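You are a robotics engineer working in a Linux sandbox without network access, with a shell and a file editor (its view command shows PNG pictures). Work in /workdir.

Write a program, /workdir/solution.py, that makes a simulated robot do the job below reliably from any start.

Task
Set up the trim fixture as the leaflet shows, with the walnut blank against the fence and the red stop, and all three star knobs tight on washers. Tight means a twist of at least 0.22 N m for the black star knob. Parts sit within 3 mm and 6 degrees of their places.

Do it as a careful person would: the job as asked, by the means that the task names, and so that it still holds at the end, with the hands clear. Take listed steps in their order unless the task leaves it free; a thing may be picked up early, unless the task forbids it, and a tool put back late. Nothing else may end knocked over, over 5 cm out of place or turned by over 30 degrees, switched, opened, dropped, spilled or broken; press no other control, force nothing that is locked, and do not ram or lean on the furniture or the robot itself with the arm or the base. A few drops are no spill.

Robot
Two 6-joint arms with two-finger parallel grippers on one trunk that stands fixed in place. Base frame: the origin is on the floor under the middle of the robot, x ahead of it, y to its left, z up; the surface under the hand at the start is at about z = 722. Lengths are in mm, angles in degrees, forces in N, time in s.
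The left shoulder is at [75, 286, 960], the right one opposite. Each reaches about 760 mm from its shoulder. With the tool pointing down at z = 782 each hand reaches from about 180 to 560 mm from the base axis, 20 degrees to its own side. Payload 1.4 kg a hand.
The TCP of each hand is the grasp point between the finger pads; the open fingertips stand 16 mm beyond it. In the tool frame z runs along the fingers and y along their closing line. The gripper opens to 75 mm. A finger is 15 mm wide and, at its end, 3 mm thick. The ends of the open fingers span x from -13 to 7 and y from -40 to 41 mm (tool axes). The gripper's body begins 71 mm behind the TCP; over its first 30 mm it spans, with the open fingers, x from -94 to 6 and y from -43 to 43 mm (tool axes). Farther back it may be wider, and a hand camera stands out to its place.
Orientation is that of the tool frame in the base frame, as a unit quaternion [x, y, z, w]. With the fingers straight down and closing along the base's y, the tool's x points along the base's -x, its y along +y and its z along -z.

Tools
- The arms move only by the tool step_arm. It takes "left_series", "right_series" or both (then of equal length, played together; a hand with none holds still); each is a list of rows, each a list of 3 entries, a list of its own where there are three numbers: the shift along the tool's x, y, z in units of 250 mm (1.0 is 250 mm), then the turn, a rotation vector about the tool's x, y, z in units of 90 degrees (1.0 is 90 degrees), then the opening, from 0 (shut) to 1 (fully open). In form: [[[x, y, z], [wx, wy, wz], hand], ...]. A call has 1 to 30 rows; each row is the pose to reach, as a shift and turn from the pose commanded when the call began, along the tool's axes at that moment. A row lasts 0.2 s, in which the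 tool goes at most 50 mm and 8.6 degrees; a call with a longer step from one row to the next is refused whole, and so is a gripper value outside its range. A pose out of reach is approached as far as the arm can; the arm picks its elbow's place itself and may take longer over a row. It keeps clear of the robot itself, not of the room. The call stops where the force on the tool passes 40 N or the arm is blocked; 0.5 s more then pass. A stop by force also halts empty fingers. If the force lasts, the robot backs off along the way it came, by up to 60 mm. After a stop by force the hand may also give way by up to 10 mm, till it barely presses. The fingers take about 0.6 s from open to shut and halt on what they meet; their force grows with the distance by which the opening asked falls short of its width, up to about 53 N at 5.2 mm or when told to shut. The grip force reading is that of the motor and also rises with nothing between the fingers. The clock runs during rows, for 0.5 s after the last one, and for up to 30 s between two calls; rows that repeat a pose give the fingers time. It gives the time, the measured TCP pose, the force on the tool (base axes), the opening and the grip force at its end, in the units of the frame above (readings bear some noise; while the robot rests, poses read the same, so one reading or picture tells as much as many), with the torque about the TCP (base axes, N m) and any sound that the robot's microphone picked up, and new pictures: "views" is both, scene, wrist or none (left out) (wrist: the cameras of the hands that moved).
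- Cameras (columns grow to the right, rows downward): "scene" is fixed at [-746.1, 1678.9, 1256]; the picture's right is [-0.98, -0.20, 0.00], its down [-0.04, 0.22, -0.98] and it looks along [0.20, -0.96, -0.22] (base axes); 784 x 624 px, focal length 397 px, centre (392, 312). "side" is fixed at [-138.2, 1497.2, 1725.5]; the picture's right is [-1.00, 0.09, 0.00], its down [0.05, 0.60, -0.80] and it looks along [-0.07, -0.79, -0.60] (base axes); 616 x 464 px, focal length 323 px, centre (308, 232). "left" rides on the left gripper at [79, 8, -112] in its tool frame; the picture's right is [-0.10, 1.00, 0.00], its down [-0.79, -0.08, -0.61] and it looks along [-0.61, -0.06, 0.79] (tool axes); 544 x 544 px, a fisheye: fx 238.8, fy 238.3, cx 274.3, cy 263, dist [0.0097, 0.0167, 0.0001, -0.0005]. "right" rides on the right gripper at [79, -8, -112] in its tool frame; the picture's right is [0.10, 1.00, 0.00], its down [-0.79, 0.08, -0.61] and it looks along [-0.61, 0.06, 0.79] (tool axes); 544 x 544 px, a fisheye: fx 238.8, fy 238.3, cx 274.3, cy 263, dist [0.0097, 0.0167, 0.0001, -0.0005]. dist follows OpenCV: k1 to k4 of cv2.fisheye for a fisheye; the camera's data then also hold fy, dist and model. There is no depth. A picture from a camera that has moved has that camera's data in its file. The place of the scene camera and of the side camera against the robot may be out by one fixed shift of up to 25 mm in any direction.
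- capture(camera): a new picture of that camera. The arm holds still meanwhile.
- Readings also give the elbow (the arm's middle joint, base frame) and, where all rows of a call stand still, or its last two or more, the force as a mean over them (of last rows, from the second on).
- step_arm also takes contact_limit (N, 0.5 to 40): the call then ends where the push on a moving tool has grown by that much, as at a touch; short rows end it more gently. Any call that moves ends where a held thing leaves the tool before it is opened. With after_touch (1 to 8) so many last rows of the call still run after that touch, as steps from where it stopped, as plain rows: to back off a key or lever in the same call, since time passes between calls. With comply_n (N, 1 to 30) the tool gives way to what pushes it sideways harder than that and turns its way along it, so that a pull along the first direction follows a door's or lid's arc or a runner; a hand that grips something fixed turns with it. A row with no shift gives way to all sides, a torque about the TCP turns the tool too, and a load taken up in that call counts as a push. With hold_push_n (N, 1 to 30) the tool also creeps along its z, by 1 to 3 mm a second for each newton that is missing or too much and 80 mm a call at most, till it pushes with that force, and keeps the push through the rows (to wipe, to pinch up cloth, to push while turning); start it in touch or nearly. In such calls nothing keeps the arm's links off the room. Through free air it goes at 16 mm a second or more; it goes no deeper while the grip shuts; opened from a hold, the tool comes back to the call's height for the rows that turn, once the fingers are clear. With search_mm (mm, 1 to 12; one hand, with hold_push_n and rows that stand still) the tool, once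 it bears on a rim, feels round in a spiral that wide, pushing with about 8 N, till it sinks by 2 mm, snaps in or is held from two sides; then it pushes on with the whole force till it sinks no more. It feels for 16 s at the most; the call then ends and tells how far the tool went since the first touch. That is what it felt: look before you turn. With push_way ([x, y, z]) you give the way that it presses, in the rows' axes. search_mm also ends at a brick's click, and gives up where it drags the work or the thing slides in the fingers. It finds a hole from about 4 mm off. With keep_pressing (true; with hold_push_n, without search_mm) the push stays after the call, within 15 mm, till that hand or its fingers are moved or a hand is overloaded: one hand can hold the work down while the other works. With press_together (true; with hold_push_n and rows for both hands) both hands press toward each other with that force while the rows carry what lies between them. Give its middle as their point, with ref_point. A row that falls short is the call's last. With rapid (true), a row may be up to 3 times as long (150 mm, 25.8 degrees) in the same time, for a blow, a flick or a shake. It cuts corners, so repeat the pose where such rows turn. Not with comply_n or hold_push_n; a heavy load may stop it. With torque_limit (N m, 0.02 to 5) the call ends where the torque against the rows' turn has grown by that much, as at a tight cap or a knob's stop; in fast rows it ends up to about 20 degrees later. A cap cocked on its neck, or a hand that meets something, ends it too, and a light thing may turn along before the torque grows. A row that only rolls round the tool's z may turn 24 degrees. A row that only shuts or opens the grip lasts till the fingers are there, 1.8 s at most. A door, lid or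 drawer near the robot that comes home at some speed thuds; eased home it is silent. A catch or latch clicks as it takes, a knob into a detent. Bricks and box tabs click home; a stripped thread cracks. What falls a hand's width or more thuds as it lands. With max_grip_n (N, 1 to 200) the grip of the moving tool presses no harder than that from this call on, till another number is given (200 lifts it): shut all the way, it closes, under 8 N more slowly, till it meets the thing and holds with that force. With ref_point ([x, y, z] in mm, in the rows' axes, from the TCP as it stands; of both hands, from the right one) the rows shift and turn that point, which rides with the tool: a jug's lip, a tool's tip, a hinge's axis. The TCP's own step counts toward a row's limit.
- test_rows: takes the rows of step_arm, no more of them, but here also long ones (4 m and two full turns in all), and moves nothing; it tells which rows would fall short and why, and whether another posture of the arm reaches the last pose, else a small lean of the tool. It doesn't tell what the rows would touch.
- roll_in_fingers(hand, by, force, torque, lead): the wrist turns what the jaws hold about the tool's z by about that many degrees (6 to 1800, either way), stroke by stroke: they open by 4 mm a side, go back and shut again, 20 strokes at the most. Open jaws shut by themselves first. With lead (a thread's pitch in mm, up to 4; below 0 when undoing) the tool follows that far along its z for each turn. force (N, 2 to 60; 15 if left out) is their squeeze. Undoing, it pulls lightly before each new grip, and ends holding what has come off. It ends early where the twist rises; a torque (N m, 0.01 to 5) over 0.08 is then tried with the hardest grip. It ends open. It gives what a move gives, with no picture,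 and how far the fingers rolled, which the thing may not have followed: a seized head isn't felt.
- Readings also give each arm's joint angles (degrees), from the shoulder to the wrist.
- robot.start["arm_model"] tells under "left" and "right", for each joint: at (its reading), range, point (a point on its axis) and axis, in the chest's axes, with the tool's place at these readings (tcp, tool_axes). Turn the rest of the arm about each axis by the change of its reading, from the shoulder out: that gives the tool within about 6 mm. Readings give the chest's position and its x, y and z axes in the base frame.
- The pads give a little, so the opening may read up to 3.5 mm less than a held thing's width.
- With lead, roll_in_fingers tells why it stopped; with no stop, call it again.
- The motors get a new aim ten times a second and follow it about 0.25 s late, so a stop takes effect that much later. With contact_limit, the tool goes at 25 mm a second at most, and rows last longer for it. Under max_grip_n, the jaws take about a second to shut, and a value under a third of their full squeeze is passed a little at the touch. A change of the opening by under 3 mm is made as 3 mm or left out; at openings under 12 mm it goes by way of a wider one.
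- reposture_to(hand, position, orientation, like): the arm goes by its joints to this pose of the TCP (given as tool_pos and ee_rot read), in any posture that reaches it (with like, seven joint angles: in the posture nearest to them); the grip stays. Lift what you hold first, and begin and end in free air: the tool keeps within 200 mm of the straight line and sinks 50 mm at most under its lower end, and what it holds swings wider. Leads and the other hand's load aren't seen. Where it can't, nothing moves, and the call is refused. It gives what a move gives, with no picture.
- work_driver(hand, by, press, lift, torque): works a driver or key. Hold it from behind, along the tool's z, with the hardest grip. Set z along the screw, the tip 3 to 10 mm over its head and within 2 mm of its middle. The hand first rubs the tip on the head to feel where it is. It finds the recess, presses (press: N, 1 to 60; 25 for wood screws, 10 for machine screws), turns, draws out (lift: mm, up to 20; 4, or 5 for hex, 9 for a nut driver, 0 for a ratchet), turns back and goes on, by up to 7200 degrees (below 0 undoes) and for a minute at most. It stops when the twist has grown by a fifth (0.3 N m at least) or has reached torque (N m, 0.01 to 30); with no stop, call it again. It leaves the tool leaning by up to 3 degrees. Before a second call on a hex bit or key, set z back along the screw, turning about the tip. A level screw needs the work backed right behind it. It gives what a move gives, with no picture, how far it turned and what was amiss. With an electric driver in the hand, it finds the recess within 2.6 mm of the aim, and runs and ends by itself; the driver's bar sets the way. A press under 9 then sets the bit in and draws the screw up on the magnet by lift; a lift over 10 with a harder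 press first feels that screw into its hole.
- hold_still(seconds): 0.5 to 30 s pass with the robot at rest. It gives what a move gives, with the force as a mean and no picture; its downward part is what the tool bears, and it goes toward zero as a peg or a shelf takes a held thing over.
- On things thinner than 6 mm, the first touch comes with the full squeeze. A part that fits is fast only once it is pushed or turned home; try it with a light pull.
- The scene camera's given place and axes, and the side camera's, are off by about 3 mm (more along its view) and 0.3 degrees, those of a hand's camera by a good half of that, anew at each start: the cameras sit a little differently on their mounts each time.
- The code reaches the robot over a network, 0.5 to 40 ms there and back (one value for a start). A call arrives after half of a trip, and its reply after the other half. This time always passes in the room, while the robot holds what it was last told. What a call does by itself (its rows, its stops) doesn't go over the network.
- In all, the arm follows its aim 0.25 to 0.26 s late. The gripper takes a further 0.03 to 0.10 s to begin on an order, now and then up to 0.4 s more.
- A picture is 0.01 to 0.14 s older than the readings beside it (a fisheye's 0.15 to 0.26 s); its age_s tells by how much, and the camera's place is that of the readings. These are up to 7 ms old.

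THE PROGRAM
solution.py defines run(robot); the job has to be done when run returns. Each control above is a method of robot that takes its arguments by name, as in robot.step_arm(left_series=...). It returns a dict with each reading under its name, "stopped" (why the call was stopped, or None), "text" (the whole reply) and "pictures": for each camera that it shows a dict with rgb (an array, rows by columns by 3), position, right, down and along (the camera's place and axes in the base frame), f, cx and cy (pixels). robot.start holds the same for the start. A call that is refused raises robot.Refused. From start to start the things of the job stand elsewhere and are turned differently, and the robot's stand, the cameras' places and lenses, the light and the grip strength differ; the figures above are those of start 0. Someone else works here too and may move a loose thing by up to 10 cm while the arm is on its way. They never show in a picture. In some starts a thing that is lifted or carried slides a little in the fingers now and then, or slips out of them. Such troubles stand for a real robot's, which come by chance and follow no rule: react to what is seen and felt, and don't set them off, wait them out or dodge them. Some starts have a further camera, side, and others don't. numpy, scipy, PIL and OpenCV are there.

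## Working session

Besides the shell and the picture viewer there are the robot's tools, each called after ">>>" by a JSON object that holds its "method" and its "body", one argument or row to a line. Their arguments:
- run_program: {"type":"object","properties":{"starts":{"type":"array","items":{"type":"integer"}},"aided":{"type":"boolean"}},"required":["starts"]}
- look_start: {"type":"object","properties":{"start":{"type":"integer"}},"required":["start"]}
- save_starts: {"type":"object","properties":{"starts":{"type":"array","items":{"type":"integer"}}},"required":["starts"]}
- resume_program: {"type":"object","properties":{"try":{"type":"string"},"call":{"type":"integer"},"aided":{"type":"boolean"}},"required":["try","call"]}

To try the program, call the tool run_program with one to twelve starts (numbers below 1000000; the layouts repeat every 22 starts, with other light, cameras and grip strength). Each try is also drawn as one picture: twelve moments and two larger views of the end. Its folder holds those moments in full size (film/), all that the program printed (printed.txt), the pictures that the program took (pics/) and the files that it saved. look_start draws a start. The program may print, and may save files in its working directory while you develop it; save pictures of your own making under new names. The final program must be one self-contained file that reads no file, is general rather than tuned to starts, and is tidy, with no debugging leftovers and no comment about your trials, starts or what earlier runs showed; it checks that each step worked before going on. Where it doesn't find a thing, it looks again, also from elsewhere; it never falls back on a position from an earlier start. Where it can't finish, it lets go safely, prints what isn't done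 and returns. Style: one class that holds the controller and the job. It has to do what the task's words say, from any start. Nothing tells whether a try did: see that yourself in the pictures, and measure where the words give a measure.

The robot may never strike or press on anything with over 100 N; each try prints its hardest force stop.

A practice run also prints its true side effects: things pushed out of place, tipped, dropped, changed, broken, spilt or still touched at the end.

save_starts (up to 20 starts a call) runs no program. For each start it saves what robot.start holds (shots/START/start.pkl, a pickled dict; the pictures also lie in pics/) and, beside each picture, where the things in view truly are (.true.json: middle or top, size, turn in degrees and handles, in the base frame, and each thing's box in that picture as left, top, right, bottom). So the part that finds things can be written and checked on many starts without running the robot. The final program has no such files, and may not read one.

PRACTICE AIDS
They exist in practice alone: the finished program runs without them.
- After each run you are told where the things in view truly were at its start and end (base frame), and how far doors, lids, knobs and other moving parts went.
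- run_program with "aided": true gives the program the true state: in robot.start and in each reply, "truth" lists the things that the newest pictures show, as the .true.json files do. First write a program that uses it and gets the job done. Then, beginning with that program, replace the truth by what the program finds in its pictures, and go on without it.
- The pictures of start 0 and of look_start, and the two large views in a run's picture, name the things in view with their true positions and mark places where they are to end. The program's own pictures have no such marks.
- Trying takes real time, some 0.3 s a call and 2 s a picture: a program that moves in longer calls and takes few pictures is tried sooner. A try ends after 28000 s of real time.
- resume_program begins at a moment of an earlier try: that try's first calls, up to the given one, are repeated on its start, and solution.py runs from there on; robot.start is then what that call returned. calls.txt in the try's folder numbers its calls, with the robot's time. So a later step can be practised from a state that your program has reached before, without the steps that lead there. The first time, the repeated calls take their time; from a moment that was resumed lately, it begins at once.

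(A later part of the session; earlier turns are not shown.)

>>> {"method": "run_program", "body": {
  "starts": [2002,2003,2006,2012,2018,2019,2020,2021,2022,2023,2031,2029]
}}

```text
start 2002: the program ran to its end; ended at 2183 s after 1074 calls; force stops 0; side effects: none; picture: runs/039_start2002/film.png
truly, at the start (base frame, mm): brass dowel pin middle [460.0, -183.0, 759.0], turned -90.0 degrees; brass dowel pin middle [460.0, -227.0, 759.0], turned -90.0 degrees; beech fence bar middle [545.0, 345.0, 749.0], turned 0.0 degrees; red stop block middle [631.0, -106.0, 742.0], turned -156.0 degrees; walnut edging blank middle [600.0, 418.0, 744.0], turned -178.0 degrees; yellow featherboard middle [592.0, 501.0, 742.0], turned -158.0 degrees; thick steel washer middle [460.0, -122.0, 743.0], turned -90.0 degrees; black star knob middle [443.0, -48.0, 746.0], turned -74.0 degrees; black star knob middle [530.0, -195.0, 746.0], turned 0.0 degrees; black star knob middle [558.0, -314.0, 734.0], turned -119.0 degrees; studded fixture plate middle [510.0, 140.0, 759.0], turned -90.0 degrees; fixture parts board middle [545.0, 140.0, 735.0], turned -90.0 degrees
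truly, at the end (base frame, mm): brass dowel pin middle [557.0, 240.0, 764.0], turned -47.0 degrees; brass dowel pin middle [557.0, 40.0, 764.0], turned -76.0 degrees; beech fence bar middle [557.0, 141.0, 766.0], turned 90.0 degrees; red stop block middle [507.0, 28.0, 759.0], turned -90.0 degrees; walnut edging blank middle [536.0, 160.0, 761.0], turned 90.0 degrees; yellow featherboard middle [500.0, 175.0, 759.0], turned -90.0 degrees; thick steel washer middle [485.0, 221.0, 768.0], turned -76.0 degrees; thick steel washer middle [485.0, 130.0, 768.0], turned -74.0 degrees; thick steel washer middle [494.0, 28.0, 768.0], turned -75.0 degrees; black star knob middle [486.0, 220.0, 782.0], turned -74.0 degrees; black star knob middle [486.0, 130.0, 782.0], turned 92.0 degrees; black star knob middle [493.0, 28.0, 782.0], turned -152.0 degrees; studded fixture plate middle [510.0, 140.0, 759.0], turned -90.0 degrees; fixture parts board middle [545.0, 140.0, 735.0], turned -90.0 degrees
Trying again, since the left arm was stopped: stopped in row 9 (left hand): the held thing left the tool; the commanded pose is now the measured one.
The trim fixture is set up.

start 2003: the program ran to its end; ended at 2157 s after 1044 calls; force stops 0; side effects: none; picture: runs/039_start2003/film.png
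truly, at the start (base frame, mm): brass dowel pin middle [460.0, -183.0, 759.0], turned -90.0 degrees; brass dowel pin middle [460.0, -227.0, 759.0], turned -90.0 degrees; beech fence bar middle [545.0, 345.0, 749.0], turned 0.0 degrees; red stop block middle [654.0, 36.0, 742.0], turned -144.0 degrees; walnut edging blank middle [545.0, 405.0, 744.0], turned 0.0 degrees; yellow featherboard middle [584.0, 504.0, 742.0], turned -165.0 degrees; thick steel washer middle [460.0, -122.0, 743.0], turned -90.0 degrees; thick steel washer middle [515.0, -122.0, 743.0], turned -90.0 degrees; thick steel washer middle [570.0, -122.0, 743.0], turned -90.0 degrees; black star knob middle [412.0, -77.0, 746.0], turned -177.0 degrees; black star knob middle [579.0, -179.0, 746.0], turned 58.0 degrees; studded fixture plate middle [510.0, 140.0, 759.0], turned -90.0 degrees; fixture parts board middle [545.0, 140.0, 735.0], turned -90.0 degrees
truly, at the end (base frame, mm): brass dowel pin middle [557.0, 240.0, 764.0], turned -57.0 degrees; brass dowel pin middle [557.0, 40.0, 764.0], turned -58.0 degrees; beech fence bar middle [557.0, 141.0, 766.0], turned -90.0 degrees; red stop block middle [506.0, 28.0, 759.0], turned -90.0 degrees; walnut edging blank middle [536.0, 160.0, 761.0], turned -90.0 degrees; yellow featherboard middle [500.0, 175.0, 759.0], turned -90.0 degrees; thick steel washer middle [485.0, 220.0, 768.0], turned -75.0 degrees; thick steel washer middle [485.0, 130.0, 768.0], turned -101.0 degrees; thick steel washer middle [493.0, 27.0, 768.0], turned -78.0 degrees; black star knob middle [486.0, 220.0, 782.0], turned -135.0 degrees; black star knob middle [486.0, 130.0, 782.0], turned 149.0 degrees; black star knob middle [493.0, 28.0, 782.0], turned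 -104.0 degrees; studded fixture plate middle [510.0, 140.0, 759.0], turned -90.0 degrees; fixture parts board middle [545.0, 140.0, 735.0], turned -90.0 degrees
The trim fixture is set up.

start 2006: the program ran to its end; ended at 1680 s after 704 calls; force stops 0; side effects: none; picture: runs/039_start2006/film.png
truly, at the start (base frame, mm): brass dowel pin middle [460.0, -183.0, 759.0], turned -90.0 degrees; brass dowel pin middle [460.0, -227.0, 759.0], turned -90.0 degrees; beech fence bar middle [545.0, 345.0, 749.0], turned 0.0 degrees; red stop block middle [665.0, 79.0, 742.0], turned -173.0 degrees; walnut edging blank middle [545.0, 405.0, 744.0], turned 0.0 degrees; yellow featherboard middle [620.0, 503.0, 742.0], turned -76.0 degrees; thick steel washer middle [460.0, -122.0, 743.0], turned -90.0 degrees; thick steel washer middle [515.0, -122.0, 743.0], turned -90.0 degrees; thick steel washer middle [570.0, -122.0, 743.0], turned -90.0 degrees; black star knob middle [424.0, -76.0, 746.0], turned 94.0 degrees; black star knob middle [595.0, -246.0, 746.0], turned -171.0 degrees; black star knob middle [645.0, -183.0, 746.0], turned -172.0 degrees; studded fixture plate middle [510.0, 140.0, 759.0], turned -90.0 degrees; fixture parts board middle [545.0, 140.0, 735.0], turned -90.0 degrees
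truly, at the end (base frame, mm): brass dowel pin middle [558.0, 240.0, 764.0], turned -62.0 degrees; brass dowel pin middle [558.0, 40.0, 764.0], turned -76.0 degrees; beech fence bar middle [414.0, 370.0, 749.0], turned 3.0 degrees; red stop block middle [335.0, 1.0, 730.0], turned 121.0 degrees; walnut edging blank middle [545.0, 405.0, 744.0], turned 0.0 degrees; yellow featherboard middle [620.0, 503.0, 742.0], turned -77.0 degrees; thick steel washer middle [460.0, -122.0, 743.0], turned -90.0 degrees; thick steel washer middle [515.0, -122.0, 743.0], turned -90.0 degrees; thick steel washer middle [570.0, -122.0, 743.0], turned -90.0 degrees; black star knob middle [424.0, -76.0, 746.0], turned 94.0 degrees; black star knob middle [595.0, -246.0, 746.0], turned -171.0 degrees; black star knob middle [645.0, -183.0, 746.0], turned -172.0 degrees; studded fixture plate middle [510.0, 140.0, 759.0], turned -90.0 degrees; fixture parts board middle [545.0, 140.0, 735.0], turned -90.0 degrees
Trying again, since neither hand can take the fence.
Trying again, since neither hand can take the fence.
Trying again, since neither hand can take the fence.
Trying again, since neither hand can take the fence.
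Trying again, since neither hand can take the fence.
Trying again, since neither hand can take the fence.
Trying again, since the fence would not go on.
Trying again, since neither hand can take the fence.
Trying again, since neither hand can take the fence.
Gave up, since it went wrong too often. Not done: fence, stop, blank, featherboard, washer, washer, washer, knob, knob, knob.

start 2012: the program ran to its end; ended at 2089 s after 994 calls; force stops 0; side effects: none; picture: runs/039_start2012/film.png
truly, at the start (base frame, mm): brass dowel pin middle [460.0, -183.0, 759.0], turned -90.0 degrees; brass dowel pin middle [460.0, -227.0, 759.0], turned -90.0 degrees; beech fence bar middle [545.0, 345.0, 749.0], turned 0.0 degrees; red stop block middle [657.0, 37.0, 742.0], turned -83.0 degrees; walnut edging blank middle [545.0, 405.0, 744.0], turned 0.0 degrees; yellow featherboard middle [507.0, 512.0, 742.0], turned -47.0 degrees; thick steel washer middle [460.0, -122.0, 743.0], turned -90.0 degrees; thick steel washer middle [515.0, -122.0, 743.0], turned -90.0 degrees; thick steel washer middle [570.0, -122.0, 743.0], turned -90.0 degrees; black star knob middle [386.0, -91.0, 746.0], turned 43.0 degrees; black star knob middle [530.0, -195.0, 746.0], turned 0.0 degrees; black star knob middle [587.0, -259.0, 746.0], turned -46.0 degrees; studded fixture plate middle [510.0, 140.0, 759.0], turned -90.0 degrees; fixture parts board middle [545.0, 140.0, 735.0], turned -90.0 degrees
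truly, at the end (base frame, mm): brass dowel pin middle [558.0, 240.0, 764.0], turned -46.0 degrees; brass dowel pin middle [557.0, 40.0, 764.0], turned -75.0 degrees; beech fence bar middle [557.0, 140.0, 766.0], turned 90.0 degrees; red stop block middle [506.0, 28.0, 759.0], turned -90.0 degrees; walnut edging blank middle [536.0, 160.0, 761.0], turned -90.0 degrees; yellow featherboard middle [499.0, 175.0, 759.0], turned -90.0 degrees; thick steel washer middle [486.0, 221.0, 768.0], turned -76.0 degrees; thick steel washer middle [485.0, 131.0, 768.0], turned -65.0 degrees; thick steel washer middle [493.0, 28.0, 768.0], turned -61.0 degrees; black star knob middle [486.0, 220.0, 782.0], turned 105.0 degrees; black star knob middle [485.0, 130.0, 782.0], turned 84.0 degrees; black star knob middle [493.0, 28.0, 782.0], turned -32.0 degrees; studded fixture plate middle [509.0, 140.0, 759.0], turned -90.0 degrees
Trying again, since the fence is no longer where it was.
The trim fixture is set up.

start 2018: the program ran to its end; ended at 2140 s after 1073 calls; force stops 0; side effects: none; picture: runs/039_start2018/film.png
truly, at the start (base frame, mm): brass dowel pin middle [460.0, -183.0, 759.0], turned -90.0 degrees; brass dowel pin middle [460.0, -227.0, 759.0], turned -90.0 degrees; beech fence bar middle [545.0, 345.0, 749.0], turned 0.0 degrees; red stop block middle [649.0, 162.0, 742.0], turned -143.0 degrees; walnut edging blank middle [545.0, 405.0, 744.0], turned 0.0 degrees; yellow featherboard middle [575.0, 512.0, 742.0], turned -35.0 degrees; thick steel washer middle [460.0, -122.0, 743.0], turned -90.0 degrees; thick steel washer middle [515.0, -122.0, 743.0], turned -90.0 degrees; thick steel washer middle [570.0, -122.0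, 743.0], turned -90.0 degrees; black star knob middle [470.0, -65.0, 746.0], turned 0.0 degrees; black star knob middle [549.0, -244.0, 746.0], turned -63.0 degrees; black star knob middle [620.0, -170.0, 746.0], turned 36.0 degrees; studded fixture plate middle [510.0, 140.0, 759.0], turned -90.0 degrees; fixture parts board middle [545.0, 140.0, 735.0], turned -90.0 degrees
truly, at the end (base frame, mm): brass dowel pin middle [557.0, 40.0, 764.0], turned -79.0 degrees; beech fence bar middle [557.0, 140.0, 766.0], turned 90.0 degrees; red stop block middle [506.0, 28.0, 759.0], turned -90.0 degrees; walnut edging blank middle [536.0, 160.0, 761.0], turned -90.0 degrees; yellow featherboard middle [499.0, 175.0, 759.0], turned -90.0 degrees; thick steel washer middle [493.0, 28.0, 768.0], turned -78.0 degrees; black star knob middle [485.0, 220.0, 782.0], turned 45.0 degrees; black star knob middle [493.0, 28.0, 782.0], turned -26.0 degrees; black star knob middle [485.0, 130.0, 782.0], turned 32.0 degrees; studded fixture plate middle [509.0, 140.0, 759.0], turned -90.0 degrees
Trying again, since neither hand can take the pin.
Trying again, since neither hand can take the pin.
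Trying again, since neither hand can take the pin.
Trying again, since neither hand can take the pin.
Trying again, since neither hand can take the pin.
Trying again, since neither hand can take the pin.
Trying again, since neither hand can take the pin.
Trying again, since neither hand can take the pin.
Trying again, since neither hand can take the pin.
The trim fixture is set up.

start 2019: the program ran to its end; ended at 2125 s after 1044 calls; force stops 0; side effects: none; picture: runs/039_start2019/film.png
truly, at the start (base frame, mm): brass dowel pin middle [460.0, -83.0, 759.0], turned -90.0 degrees; brass dowel pin middle [460.0, -127.0, 759.0], turned -90.0 degrees; beech fence bar middle [545.0, 445.0, 749.0], turned 0.0 degrees; red stop block middle [688.0, -31.0, 742.0], turned 118.0 degrees; walnut edging blank middle [545.0, 505.0, 744.0], turned 0.0 degrees; yellow featherboard middle [473.0, 613.0, 742.0], turned -139.0 degrees; thick steel washer middle [460.0, -22.0, 743.0], turned -90.0 degrees; black star knob middle [362.0, -3.0, 734.0], turned 30.0 degrees; black star knob middle [507.0, -147.0, 746.0], turned 66.0 degrees; black star knob middle [620.0, -117.0, 746.0], turned -59.0 degrees; studded fixture plate middle [510.0, 240.0, 759.0], turned -90.0 degrees; fixture parts board middle [545.0, 240.0, 735.0], turned -90.0 degrees
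truly, at the end (base frame, mm): brass dowel pin middle [558.0, 340.0, 764.0], turned -45.0 degrees; brass dowel pin middle [558.0, 140.0, 764.0], turned -60.0 degrees; beech fence bar middle [558.0, 240.0, 766.0], turned -90.0 degrees; red stop block middle [507.0, 127.0, 759.0], turned -91.0 degrees; walnut edging blank middle [537.0, 259.0, 761.0], turned -90.0 degrees; yellow featherboard middle [501.0, 275.0, 759.0], turned -90.0 degrees; thick steel washer middle [487.0, 320.0, 768.0], turned 61.0 degrees; thick steel washer middle [486.0, 230.0, 768.0], turned -76.0 degrees; thick steel washer middle [494.0, 128.0, 768.0], turned -92.0 degrees; black star knob middle [486.0, 320.0, 782.0], turned 60.0 degrees; black star knob middle [494.0, 128.0, 782.0], turned 150.0 degrees; black star knob middle [486.0, 230.0, 782.0], turned -10.0 degrees; studded fixture plate middle [510.0, 240.0, 759.0], turned -90.0 degrees; fixture parts board middle [545.0, 240.0, 735.0], turned -90.0 degrees
The trim fixture is set up.

start 2020: the program ran to its end; ended at 2092 s after 1029 calls; force stops 0; side effects: none; picture: runs/039_start2020/film.png
truly, at the start (base frame, mm): brass dowel pin middle [460.0, -183.0, 759.0], turned -90.0 degrees; brass dowel pin middle [460.0, -227.0, 759.0], turned -90.0 degrees; beech fence bar middle [545.0, 345.0, 749.0], turned 0.0 degrees; red stop block middle [655.0, 25.0, 742.0], turned -118.0 degrees; walnut edging blank middle [569.0, 418.0, 744.0], turned 9.0 degrees; yellow featherboard middle [512.0, 538.0, 742.0], turned 26.0 degrees; thick steel washer middle [460.0, -122.0, 743.0], turned -90.0 degrees; thick steel washer middle [515.0, -122.0, 743.0], turned -90.0 degrees; thick steel washer middle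 [570.0, -122.0, 743.0], turned -90.0 degrees; black star knob middle [405.0, -85.0, 746.0], turned 93.0 degrees; black star knob middle [566.0, -229.0, 746.0], turned 24.0 degrees; black star knob middle [628.0, -282.0, 739.0], turned -11.0 degrees; studded fixture plate middle [510.0, 140.0, 759.0], turned -90.0 degrees; fixture parts board middle [545.0, 140.0, 735.0], turned -90.0 degrees
truly, at the end (base frame, mm): brass dowel pin middle [557.0, 240.0, 764.0], turned -58.0 degrees; brass dowel pin middle [557.0, 40.0, 764.0], turned -57.0 degrees; beech fence bar middle [556.0, 140.0, 766.0], turned -90.0 degrees; red stop block middle [506.0, 28.0, 759.0], turned -91.0 degrees; walnut edging blank middle [535.0, 160.0, 761.0], turned -90.0 degrees; yellow featherboard middle [500.0, 176.0, 759.0], turned -90.0 degrees; thick steel washer middle [486.0, 220.0, 768.0], turned -76.0 degrees; thick steel washer middle [485.0, 130.0, 768.0], turned -61.0 degrees; thick steel washer middle [493.0, 27.0, 768.0], turned -77.0 degrees; black star knob middle [485.0, 220.0, 782.0], turned 106.0 degrees; black star knob middle [485.0, 130.0, 782.0], turned 94.0 degrees; black star knob middle [493.0, 28.0, 782.0], turned -104.0 degrees; studded fixture plate middle [509.0, 140.0, 759.0], turned -90.0 degrees; fixture parts board middle [545.0, 140.0, 735.0], turned -90.0 degrees
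The trim fixture is set up.

start 2021: the program ran to its end; ended at 2272 s after 1122 calls; force stops 0; side effects: none; picture: runs/039_start2021/film.png
truly, at the start (base frame, mm): brass dowel pin middle [460.0, -133.0, 759.0], turned -90.0 degrees; brass dowel pin middle [460.0, -177.0, 759.0], turned -90.0 degrees; beech fence bar middle [542.0, 380.0, 749.0], turned 2.0 degrees; red stop block middle [663.0, 129.0, 742.0], turned -36.0 degrees; walnut edging blank middle [545.0, 455.0, 744.0], turned 0.0 degrees; yellow featherboard middle [578.0, 599.0, 740.0], turned 172.0 degrees; thick steel washer middle [460.0, -72.0, 743.0], turned -90.0 degrees; thick steel washer middle [515.0, -72.0, 743.0], turned -90.0 degrees; thick steel washer middle [570.0, -72.0, 743.0], turned -90.0 degrees; black star knob middle [421.0, -7.0, 746.0], turned -12.0 degrees; black star knob middle [551.0, -170.0, 746.0], turned 61.0 degrees; black star knob middle [638.0, -104.0, 746.0], turned -25.0 degrees; studded fixture plate middle [510.0, 190.0, 759.0], turned -90.0 degrees
truly, at the end (base frame, mm): brass dowel pin middle [558.0, 90.0, 764.0], turned -58.0 degrees; beech fence bar middle [558.0, 190.0, 766.0], turned -90.0 degrees; red stop block middle [506.0, 77.0, 759.0], turned -93.0 degrees; walnut edging blank middle [537.0, 208.0, 761.0], turned -90.0 degrees; yellow featherboard middle [501.0, 225.0, 759.0], turned -90.0 degrees; thick steel washer middle [486.0, 270.0, 768.0], turned -60.0 degrees; thick steel washer middle [494.0, 78.0, 768.0], turned -60.0 degrees; black star knob middle [486.0, 270.0, 782.0], turned -12.0 degrees; black star knob middle [494.0, 78.0, 782.0], turned 106.0 degrees; black star knob middle [486.0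, 180.0, 782.0], turned 45.0 degrees; studded fixture plate middle [510.0, 190.0, 759.0], turned -90.0 degrees; fixture parts board middle [545.0, 190.0, 735.0], turned -90.0 degrees
The trim fixture is set up.

start 2022: the program ran to its end; ended at 1449 s after 584 calls; force stops 0; side effects: none; picture: runs/039_start2022/film.png
truly, at the start (base frame, mm): brass dowel pin middle [460.0, -183.0, 759.0], turned -90.0 degrees; brass dowel pin middle [460.0, -227.0, 759.0], turned -90.0 degrees; beech fence bar middle [545.0, 345.0, 749.0], turned 0.0 degrees; red stop block middle [637.0, -48.0, 742.0], turned 52.0 degrees; walnut edging blank middle [502.0, 387.0, 744.0], turned 176.0 degrees; yellow featherboard middle [547.0, 548.0, 741.0], turned -59.0 degrees; thick steel washer middle [460.0, -122.0, 743.0], turned -90.0 degrees; thick steel washer middle [515.0, -122.0, 743.0], turned -90.0 degrees; thick steel washer middle [570.0, -122.0, 743.0], turned -90.0 degrees; black star knob middle [394.0, -99.0, 746.0], turned 33.0 degrees; black star knob middle [536.0, -282.0, 739.0], turned 141.0 degrees; black star knob middle [578.0, -195.0, 746.0], turned 68.0 degrees; studded fixture plate middle [510.0, 140.0, 759.0], turned -90.0 degrees; fixture parts board middle [545.0, 140.0, 735.0], turned -90.0 degrees
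truly, at the end (base frame, mm): brass dowel pin middle [557.0, 240.0, 764.0], turned -62.0 degrees; brass dowel pin middle [557.0, 40.0, 764.0], turned -75.0 degrees; beech fence bar middle [409.0, 366.0, 749.0], turned -16.0 degrees; red stop block middle [340.0, 176.0, 730.0], turned 151.0 degrees; walnut edging blank middle [501.0, 388.0, 744.0], turned 176.0 degrees; yellow featherboard middle [546.0, 549.0, 741.0], turned -59.0 degrees; thick steel washer middle [460.0, -122.0, 743.0], turned -90.0 degrees; thick steel washer middle [515.0, -122.0, 743.0], turned -90.0 degrees; thick steel washer middle [570.0, -122.0, 743.0], turned -90.0 degrees; black star knob middle [394.0, -99.0, 746.0], turned 33.0 degrees; black star knob middle [536.0, -282.0, 739.0], turned 141.0 degrees; black star knob middle [578.0, -195.0, 746.0], turned 68.0 degrees; studded fixture plate middle [510.0, 140.0, 759.0], turned -90.0 degrees; fixture parts board middle [545.0, 140.0, 735.0], turned -90.0 degrees
Trying again, since the left arm was stopped: stopped in row 8 (left hand): the held thing left the tool; the commanded pose is now the measured one.
Trying again, since neither hand can take the fence.
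Trying again, since neither hand can take the fence.
Trying again, since neither hand can take the fence.
Trying again, since neither hand can take the fence.
Trying again, since neither hand can take the fence.
Trying again, since neither hand can take the fence.
Trying again, since neither hand can take the fence.
Trying again, since neither hand can take the fence.
Gave up, since it went wrong too often. Not done: fence, stop, blank, featherboard, washer, washer, washer, knob, knob, knob.

start 2023: the program ran to its end; ended at 2051 s after 1000 calls; force stops 0; side effects: none; picture: runs/039_start2023/film.png
truly, at the start (base frame, mm): brass dowel pin middle [460.0, -183.0, 759.0], turned -90.0 degrees; brass dowel pin middle [460.0, -227.0, 759.0], turned -90.0 degrees; beech fence bar middle [545.0, 345.0, 749.0], turned 0.0 degrees; red stop block middle [656.0, -26.0, 742.0], turned 37.0 degrees; walnut edging blank middle [545.0, 405.0, 744.0], turned 0.0 degrees; yellow featherboard middle [507.0, 518.0, 742.0], turned 104.0 degrees; thick steel washer middle [460.0, -122.0, 743.0], turned -90.0 degrees; thick steel washer middle [515.0, -122.0, 743.0], turned -90.0 degrees; thick steel washer middle [570.0, -122.0, 743.0], turned -90.0 degrees; black star knob middle [470.0, -65.0, 746.0], turned 0.0 degrees; black star knob middle [530.0, -195.0, 746.0], turned 0.0 degrees; black star knob middle [631.0, -171.0, 746.0], turned 23.0 degrees; studded fixture plate middle [510.0, 140.0, 759.0], turned -90.0 degrees; fixture parts board middle [545.0, 140.0, 735.0], turned -90.0 degrees
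truly, at the end (base frame, mm): brass dowel pin middle [558.0, 240.0, 764.0], turned -45.0 degrees; brass dowel pin middle [557.0, 40.0, 764.0], turned -76.0 degrees; beech fence bar middle [557.0, 140.0, 766.0], turned -90.0 degrees; red stop block middle [506.0, 28.0, 759.0], turned -91.0 degrees; walnut edging blank middle [536.0, 160.0, 761.0], turned -90.0 degrees; yellow featherboard middle [499.0, 176.0, 759.0], turned -90.0 degrees; thick steel washer middle [486.0, 221.0, 768.0], turned -75.0 degrees; thick steel washer middle [485.0, 130.0, 768.0], turned -75.0 degrees; thick steel washer middle [493.0, 28.0, 768.0], turned -61.0 degrees; black star knob middle [486.0, 220.0, 782.0], turned 50.0 degrees; black star knob middle [486.0, 130.0, 782.0], turned 92.0 degrees; black star knob middle [493.0, 28.0, 782.0], turned 29.0 degrees; studded fixture plate middle [510.0, 140.0, 759.0], turned -90.0 degrees; fixture parts board middle [545.0, 140.0, 735.0], turned -90.0 degrees
The trim fixture is set up.

start 2031: the program ran to its end; ended at 2140 s after 1044 calls; force stops 0; side effects: none; picture: runs/039_start2031/film.png
truly, at the start (base frame, mm): brass dowel pin middle [460.0, -233.0, 759.0], turned -90.0 degrees; brass dowel pin middle [460.0, -277.0, 759.0], turned -90.0 degrees; beech fence bar middle [535.0, 302.0, 749.0], turned 177.0 degrees; red stop block middle [663.0, -144.0, 742.0], turned 56.0 degrees; walnut edging blank middle [545.0, 355.0, 744.0], turned 0.0 degrees; yellow featherboard middle [511.0, 474.0, 742.0], turned -36.0 degrees; thick steel washer middle [460.0, -172.0, 743.0], turned -90.0 degrees; thick steel washer middle [515.0, -172.0, 743.0], turned -90.0 degrees; thick steel washer middle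 [570.0, -172.0, 743.0], turned -90.0 degrees; black star knob middle [387.0, -112.0, 746.0], turned -99.0 degrees; black star knob middle [530.0, -245.0, 746.0], turned 0.0 degrees; black star knob middle [599.0, -272.0, 746.0], turned 127.0 degrees; studded fixture plate middle [510.0, 90.0, 759.0], turned -90.0 degrees; fixture parts board middle [545.0, 90.0, 735.0], turned -90.0 degrees
truly, at the end (base frame, mm): brass dowel pin middle [557.0, 190.0, 764.0], turned -57.0 degrees; beech fence bar middle [557.0, 90.0, 766.0], turned -90.0 degrees; red stop block middle [506.0, -22.0, 759.0], turned -90.0 degrees; walnut edging blank middle [536.0, 110.0, 761.0], turned -90.0 degrees; yellow featherboard middle [500.0, 126.0, 759.0], turned -90.0 degrees; thick steel washer middle [486.0, 171.0, 768.0], turned -104.0 degrees; thick steel washer middle [485.0, 80.0, 768.0], turned -61.0 degrees; thick steel washer middle [493.0, -22.0, 768.0], turned -77.0 degrees; black star knob middle [486.0, 170.0, 782.0], turned -125.0 degrees; black star knob middle [486.0, 80.0, 782.0], turned 45.0 degrees; black star knob middle [493.0, -22.0, 782.0], turned 147.0 degrees
Trying again, since the pin is no longer where it was.
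The trim fixture is set up.

start 2029: the program ran to its end; ended at 2133 s after 1044 calls; force stops 0; side effects: none; picture: runs/039_start2029/film.png
truly, at the start (base frame, mm): brass dowel pin middle [460.0, -283.0, 759.0], turned -90.0 degrees; brass dowel pin middle [460.0, -327.0, 759.0], turned -90.0 degrees; beech fence bar middle [545.0, 245.0, 749.0], turned 0.0 degrees; red stop block middle [606.0, -156.0, 742.0], turned 84.0 degrees; walnut edging blank middle [545.0, 305.0, 744.0], turned 0.0 degrees; yellow featherboard middle [630.0, 413.0, 742.0], turned -59.0 degrees; thick steel washer middle [460.0, -222.0, 743.0], turned -90.0 degrees; thick steel washer middle [515.0, -222.0, 743.0], turned -90.0 degrees; thick steel washer middle [570.0, -222.0, 743.0], turned -90.0 degrees; black star knob middle [365.0, -151.0, 739.0], turned 80.0 degrees; black star knob middle [532.0, -315.0, 746.0], turned -86.0 degrees; black star knob middle [642.0, -278.0, 746.0], turned 6.0 degrees; studded fixture plate middle [510.0, 40.0, 759.0], turned -90.0 degrees; fixture parts board middle [545.0, 40.0, 735.0], turned -90.0 degrees
truly, at the end (base frame, mm): brass dowel pin middle [557.0, -60.0, 764.0], turned -58.0 degrees; beech fence bar middle [557.0, 40.0, 766.0], turned 90.0 degrees; red stop block middle [506.0, -73.0, 759.0], turned -90.0 degrees; walnut edging blank middle [536.0, 59.0, 761.0], turned -90.0 degrees; yellow featherboard middle [500.0, 75.0, 759.0], turned -90.0 degrees; thick steel washer middle [485.0, 120.0, 768.0], turned -63.0 degrees; thick steel washer middle [486.0, 30.0, 768.0], turned -77.0 degrees; thick steel washer middle [493.0, -72.0, 768.0], turned -76.0 degrees; black star knob middle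 [486.0, 120.0, 782.0], turned 29.0 degrees; black star knob middle [493.0, -72.0, 782.0], turned -26.0 degrees; black star knob middle [486.0, 30.0, 782.0], turned 27.0 degrees
The trim fixture is set up.
```

```bash
cd /workdir && ls && wc -l solution.py src/*.py && ls runs | tail -30
```

```text
build.py
dev
final_v1.py
final_v2.py
final_v3.py
mont.py
pics
runs
shots
solution.py
src
src_after024
src_after025
src_after031
src_after032
src_after037
start0
tab.py
  1813 solution.py
   239 src/00_head.py
    41 src/10_init.py
   109 src/20_kin.py
   146 src/30_motion.py
   267 src/40_vision.py
   167 src/45_find.py
   183 src/50_plan.py
    38 src/60_handle.py
   213 src/62_parts.py
   154 src/63_press.py
    89 src/65_knob.py
   194 src/70_job.py
     3 src/90_run.py
  3656 total
034_start8814
035_start1058
035_start1063
035_start8814
036_start1063
037_start1063
038_start2004
038_start2005
038_start2007
038_start2008
038_start2009
038_start2010
038_start2011
038_start2013
038_start2014
038_start2015
038_start2016
038_start2017
039_start2002
039_start2003
039_start2006
039_start2012
039_start2018
039_start2019
039_start2020
039_start2021
039_start2022
039_start2023
039_start2029
039_start2031
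```

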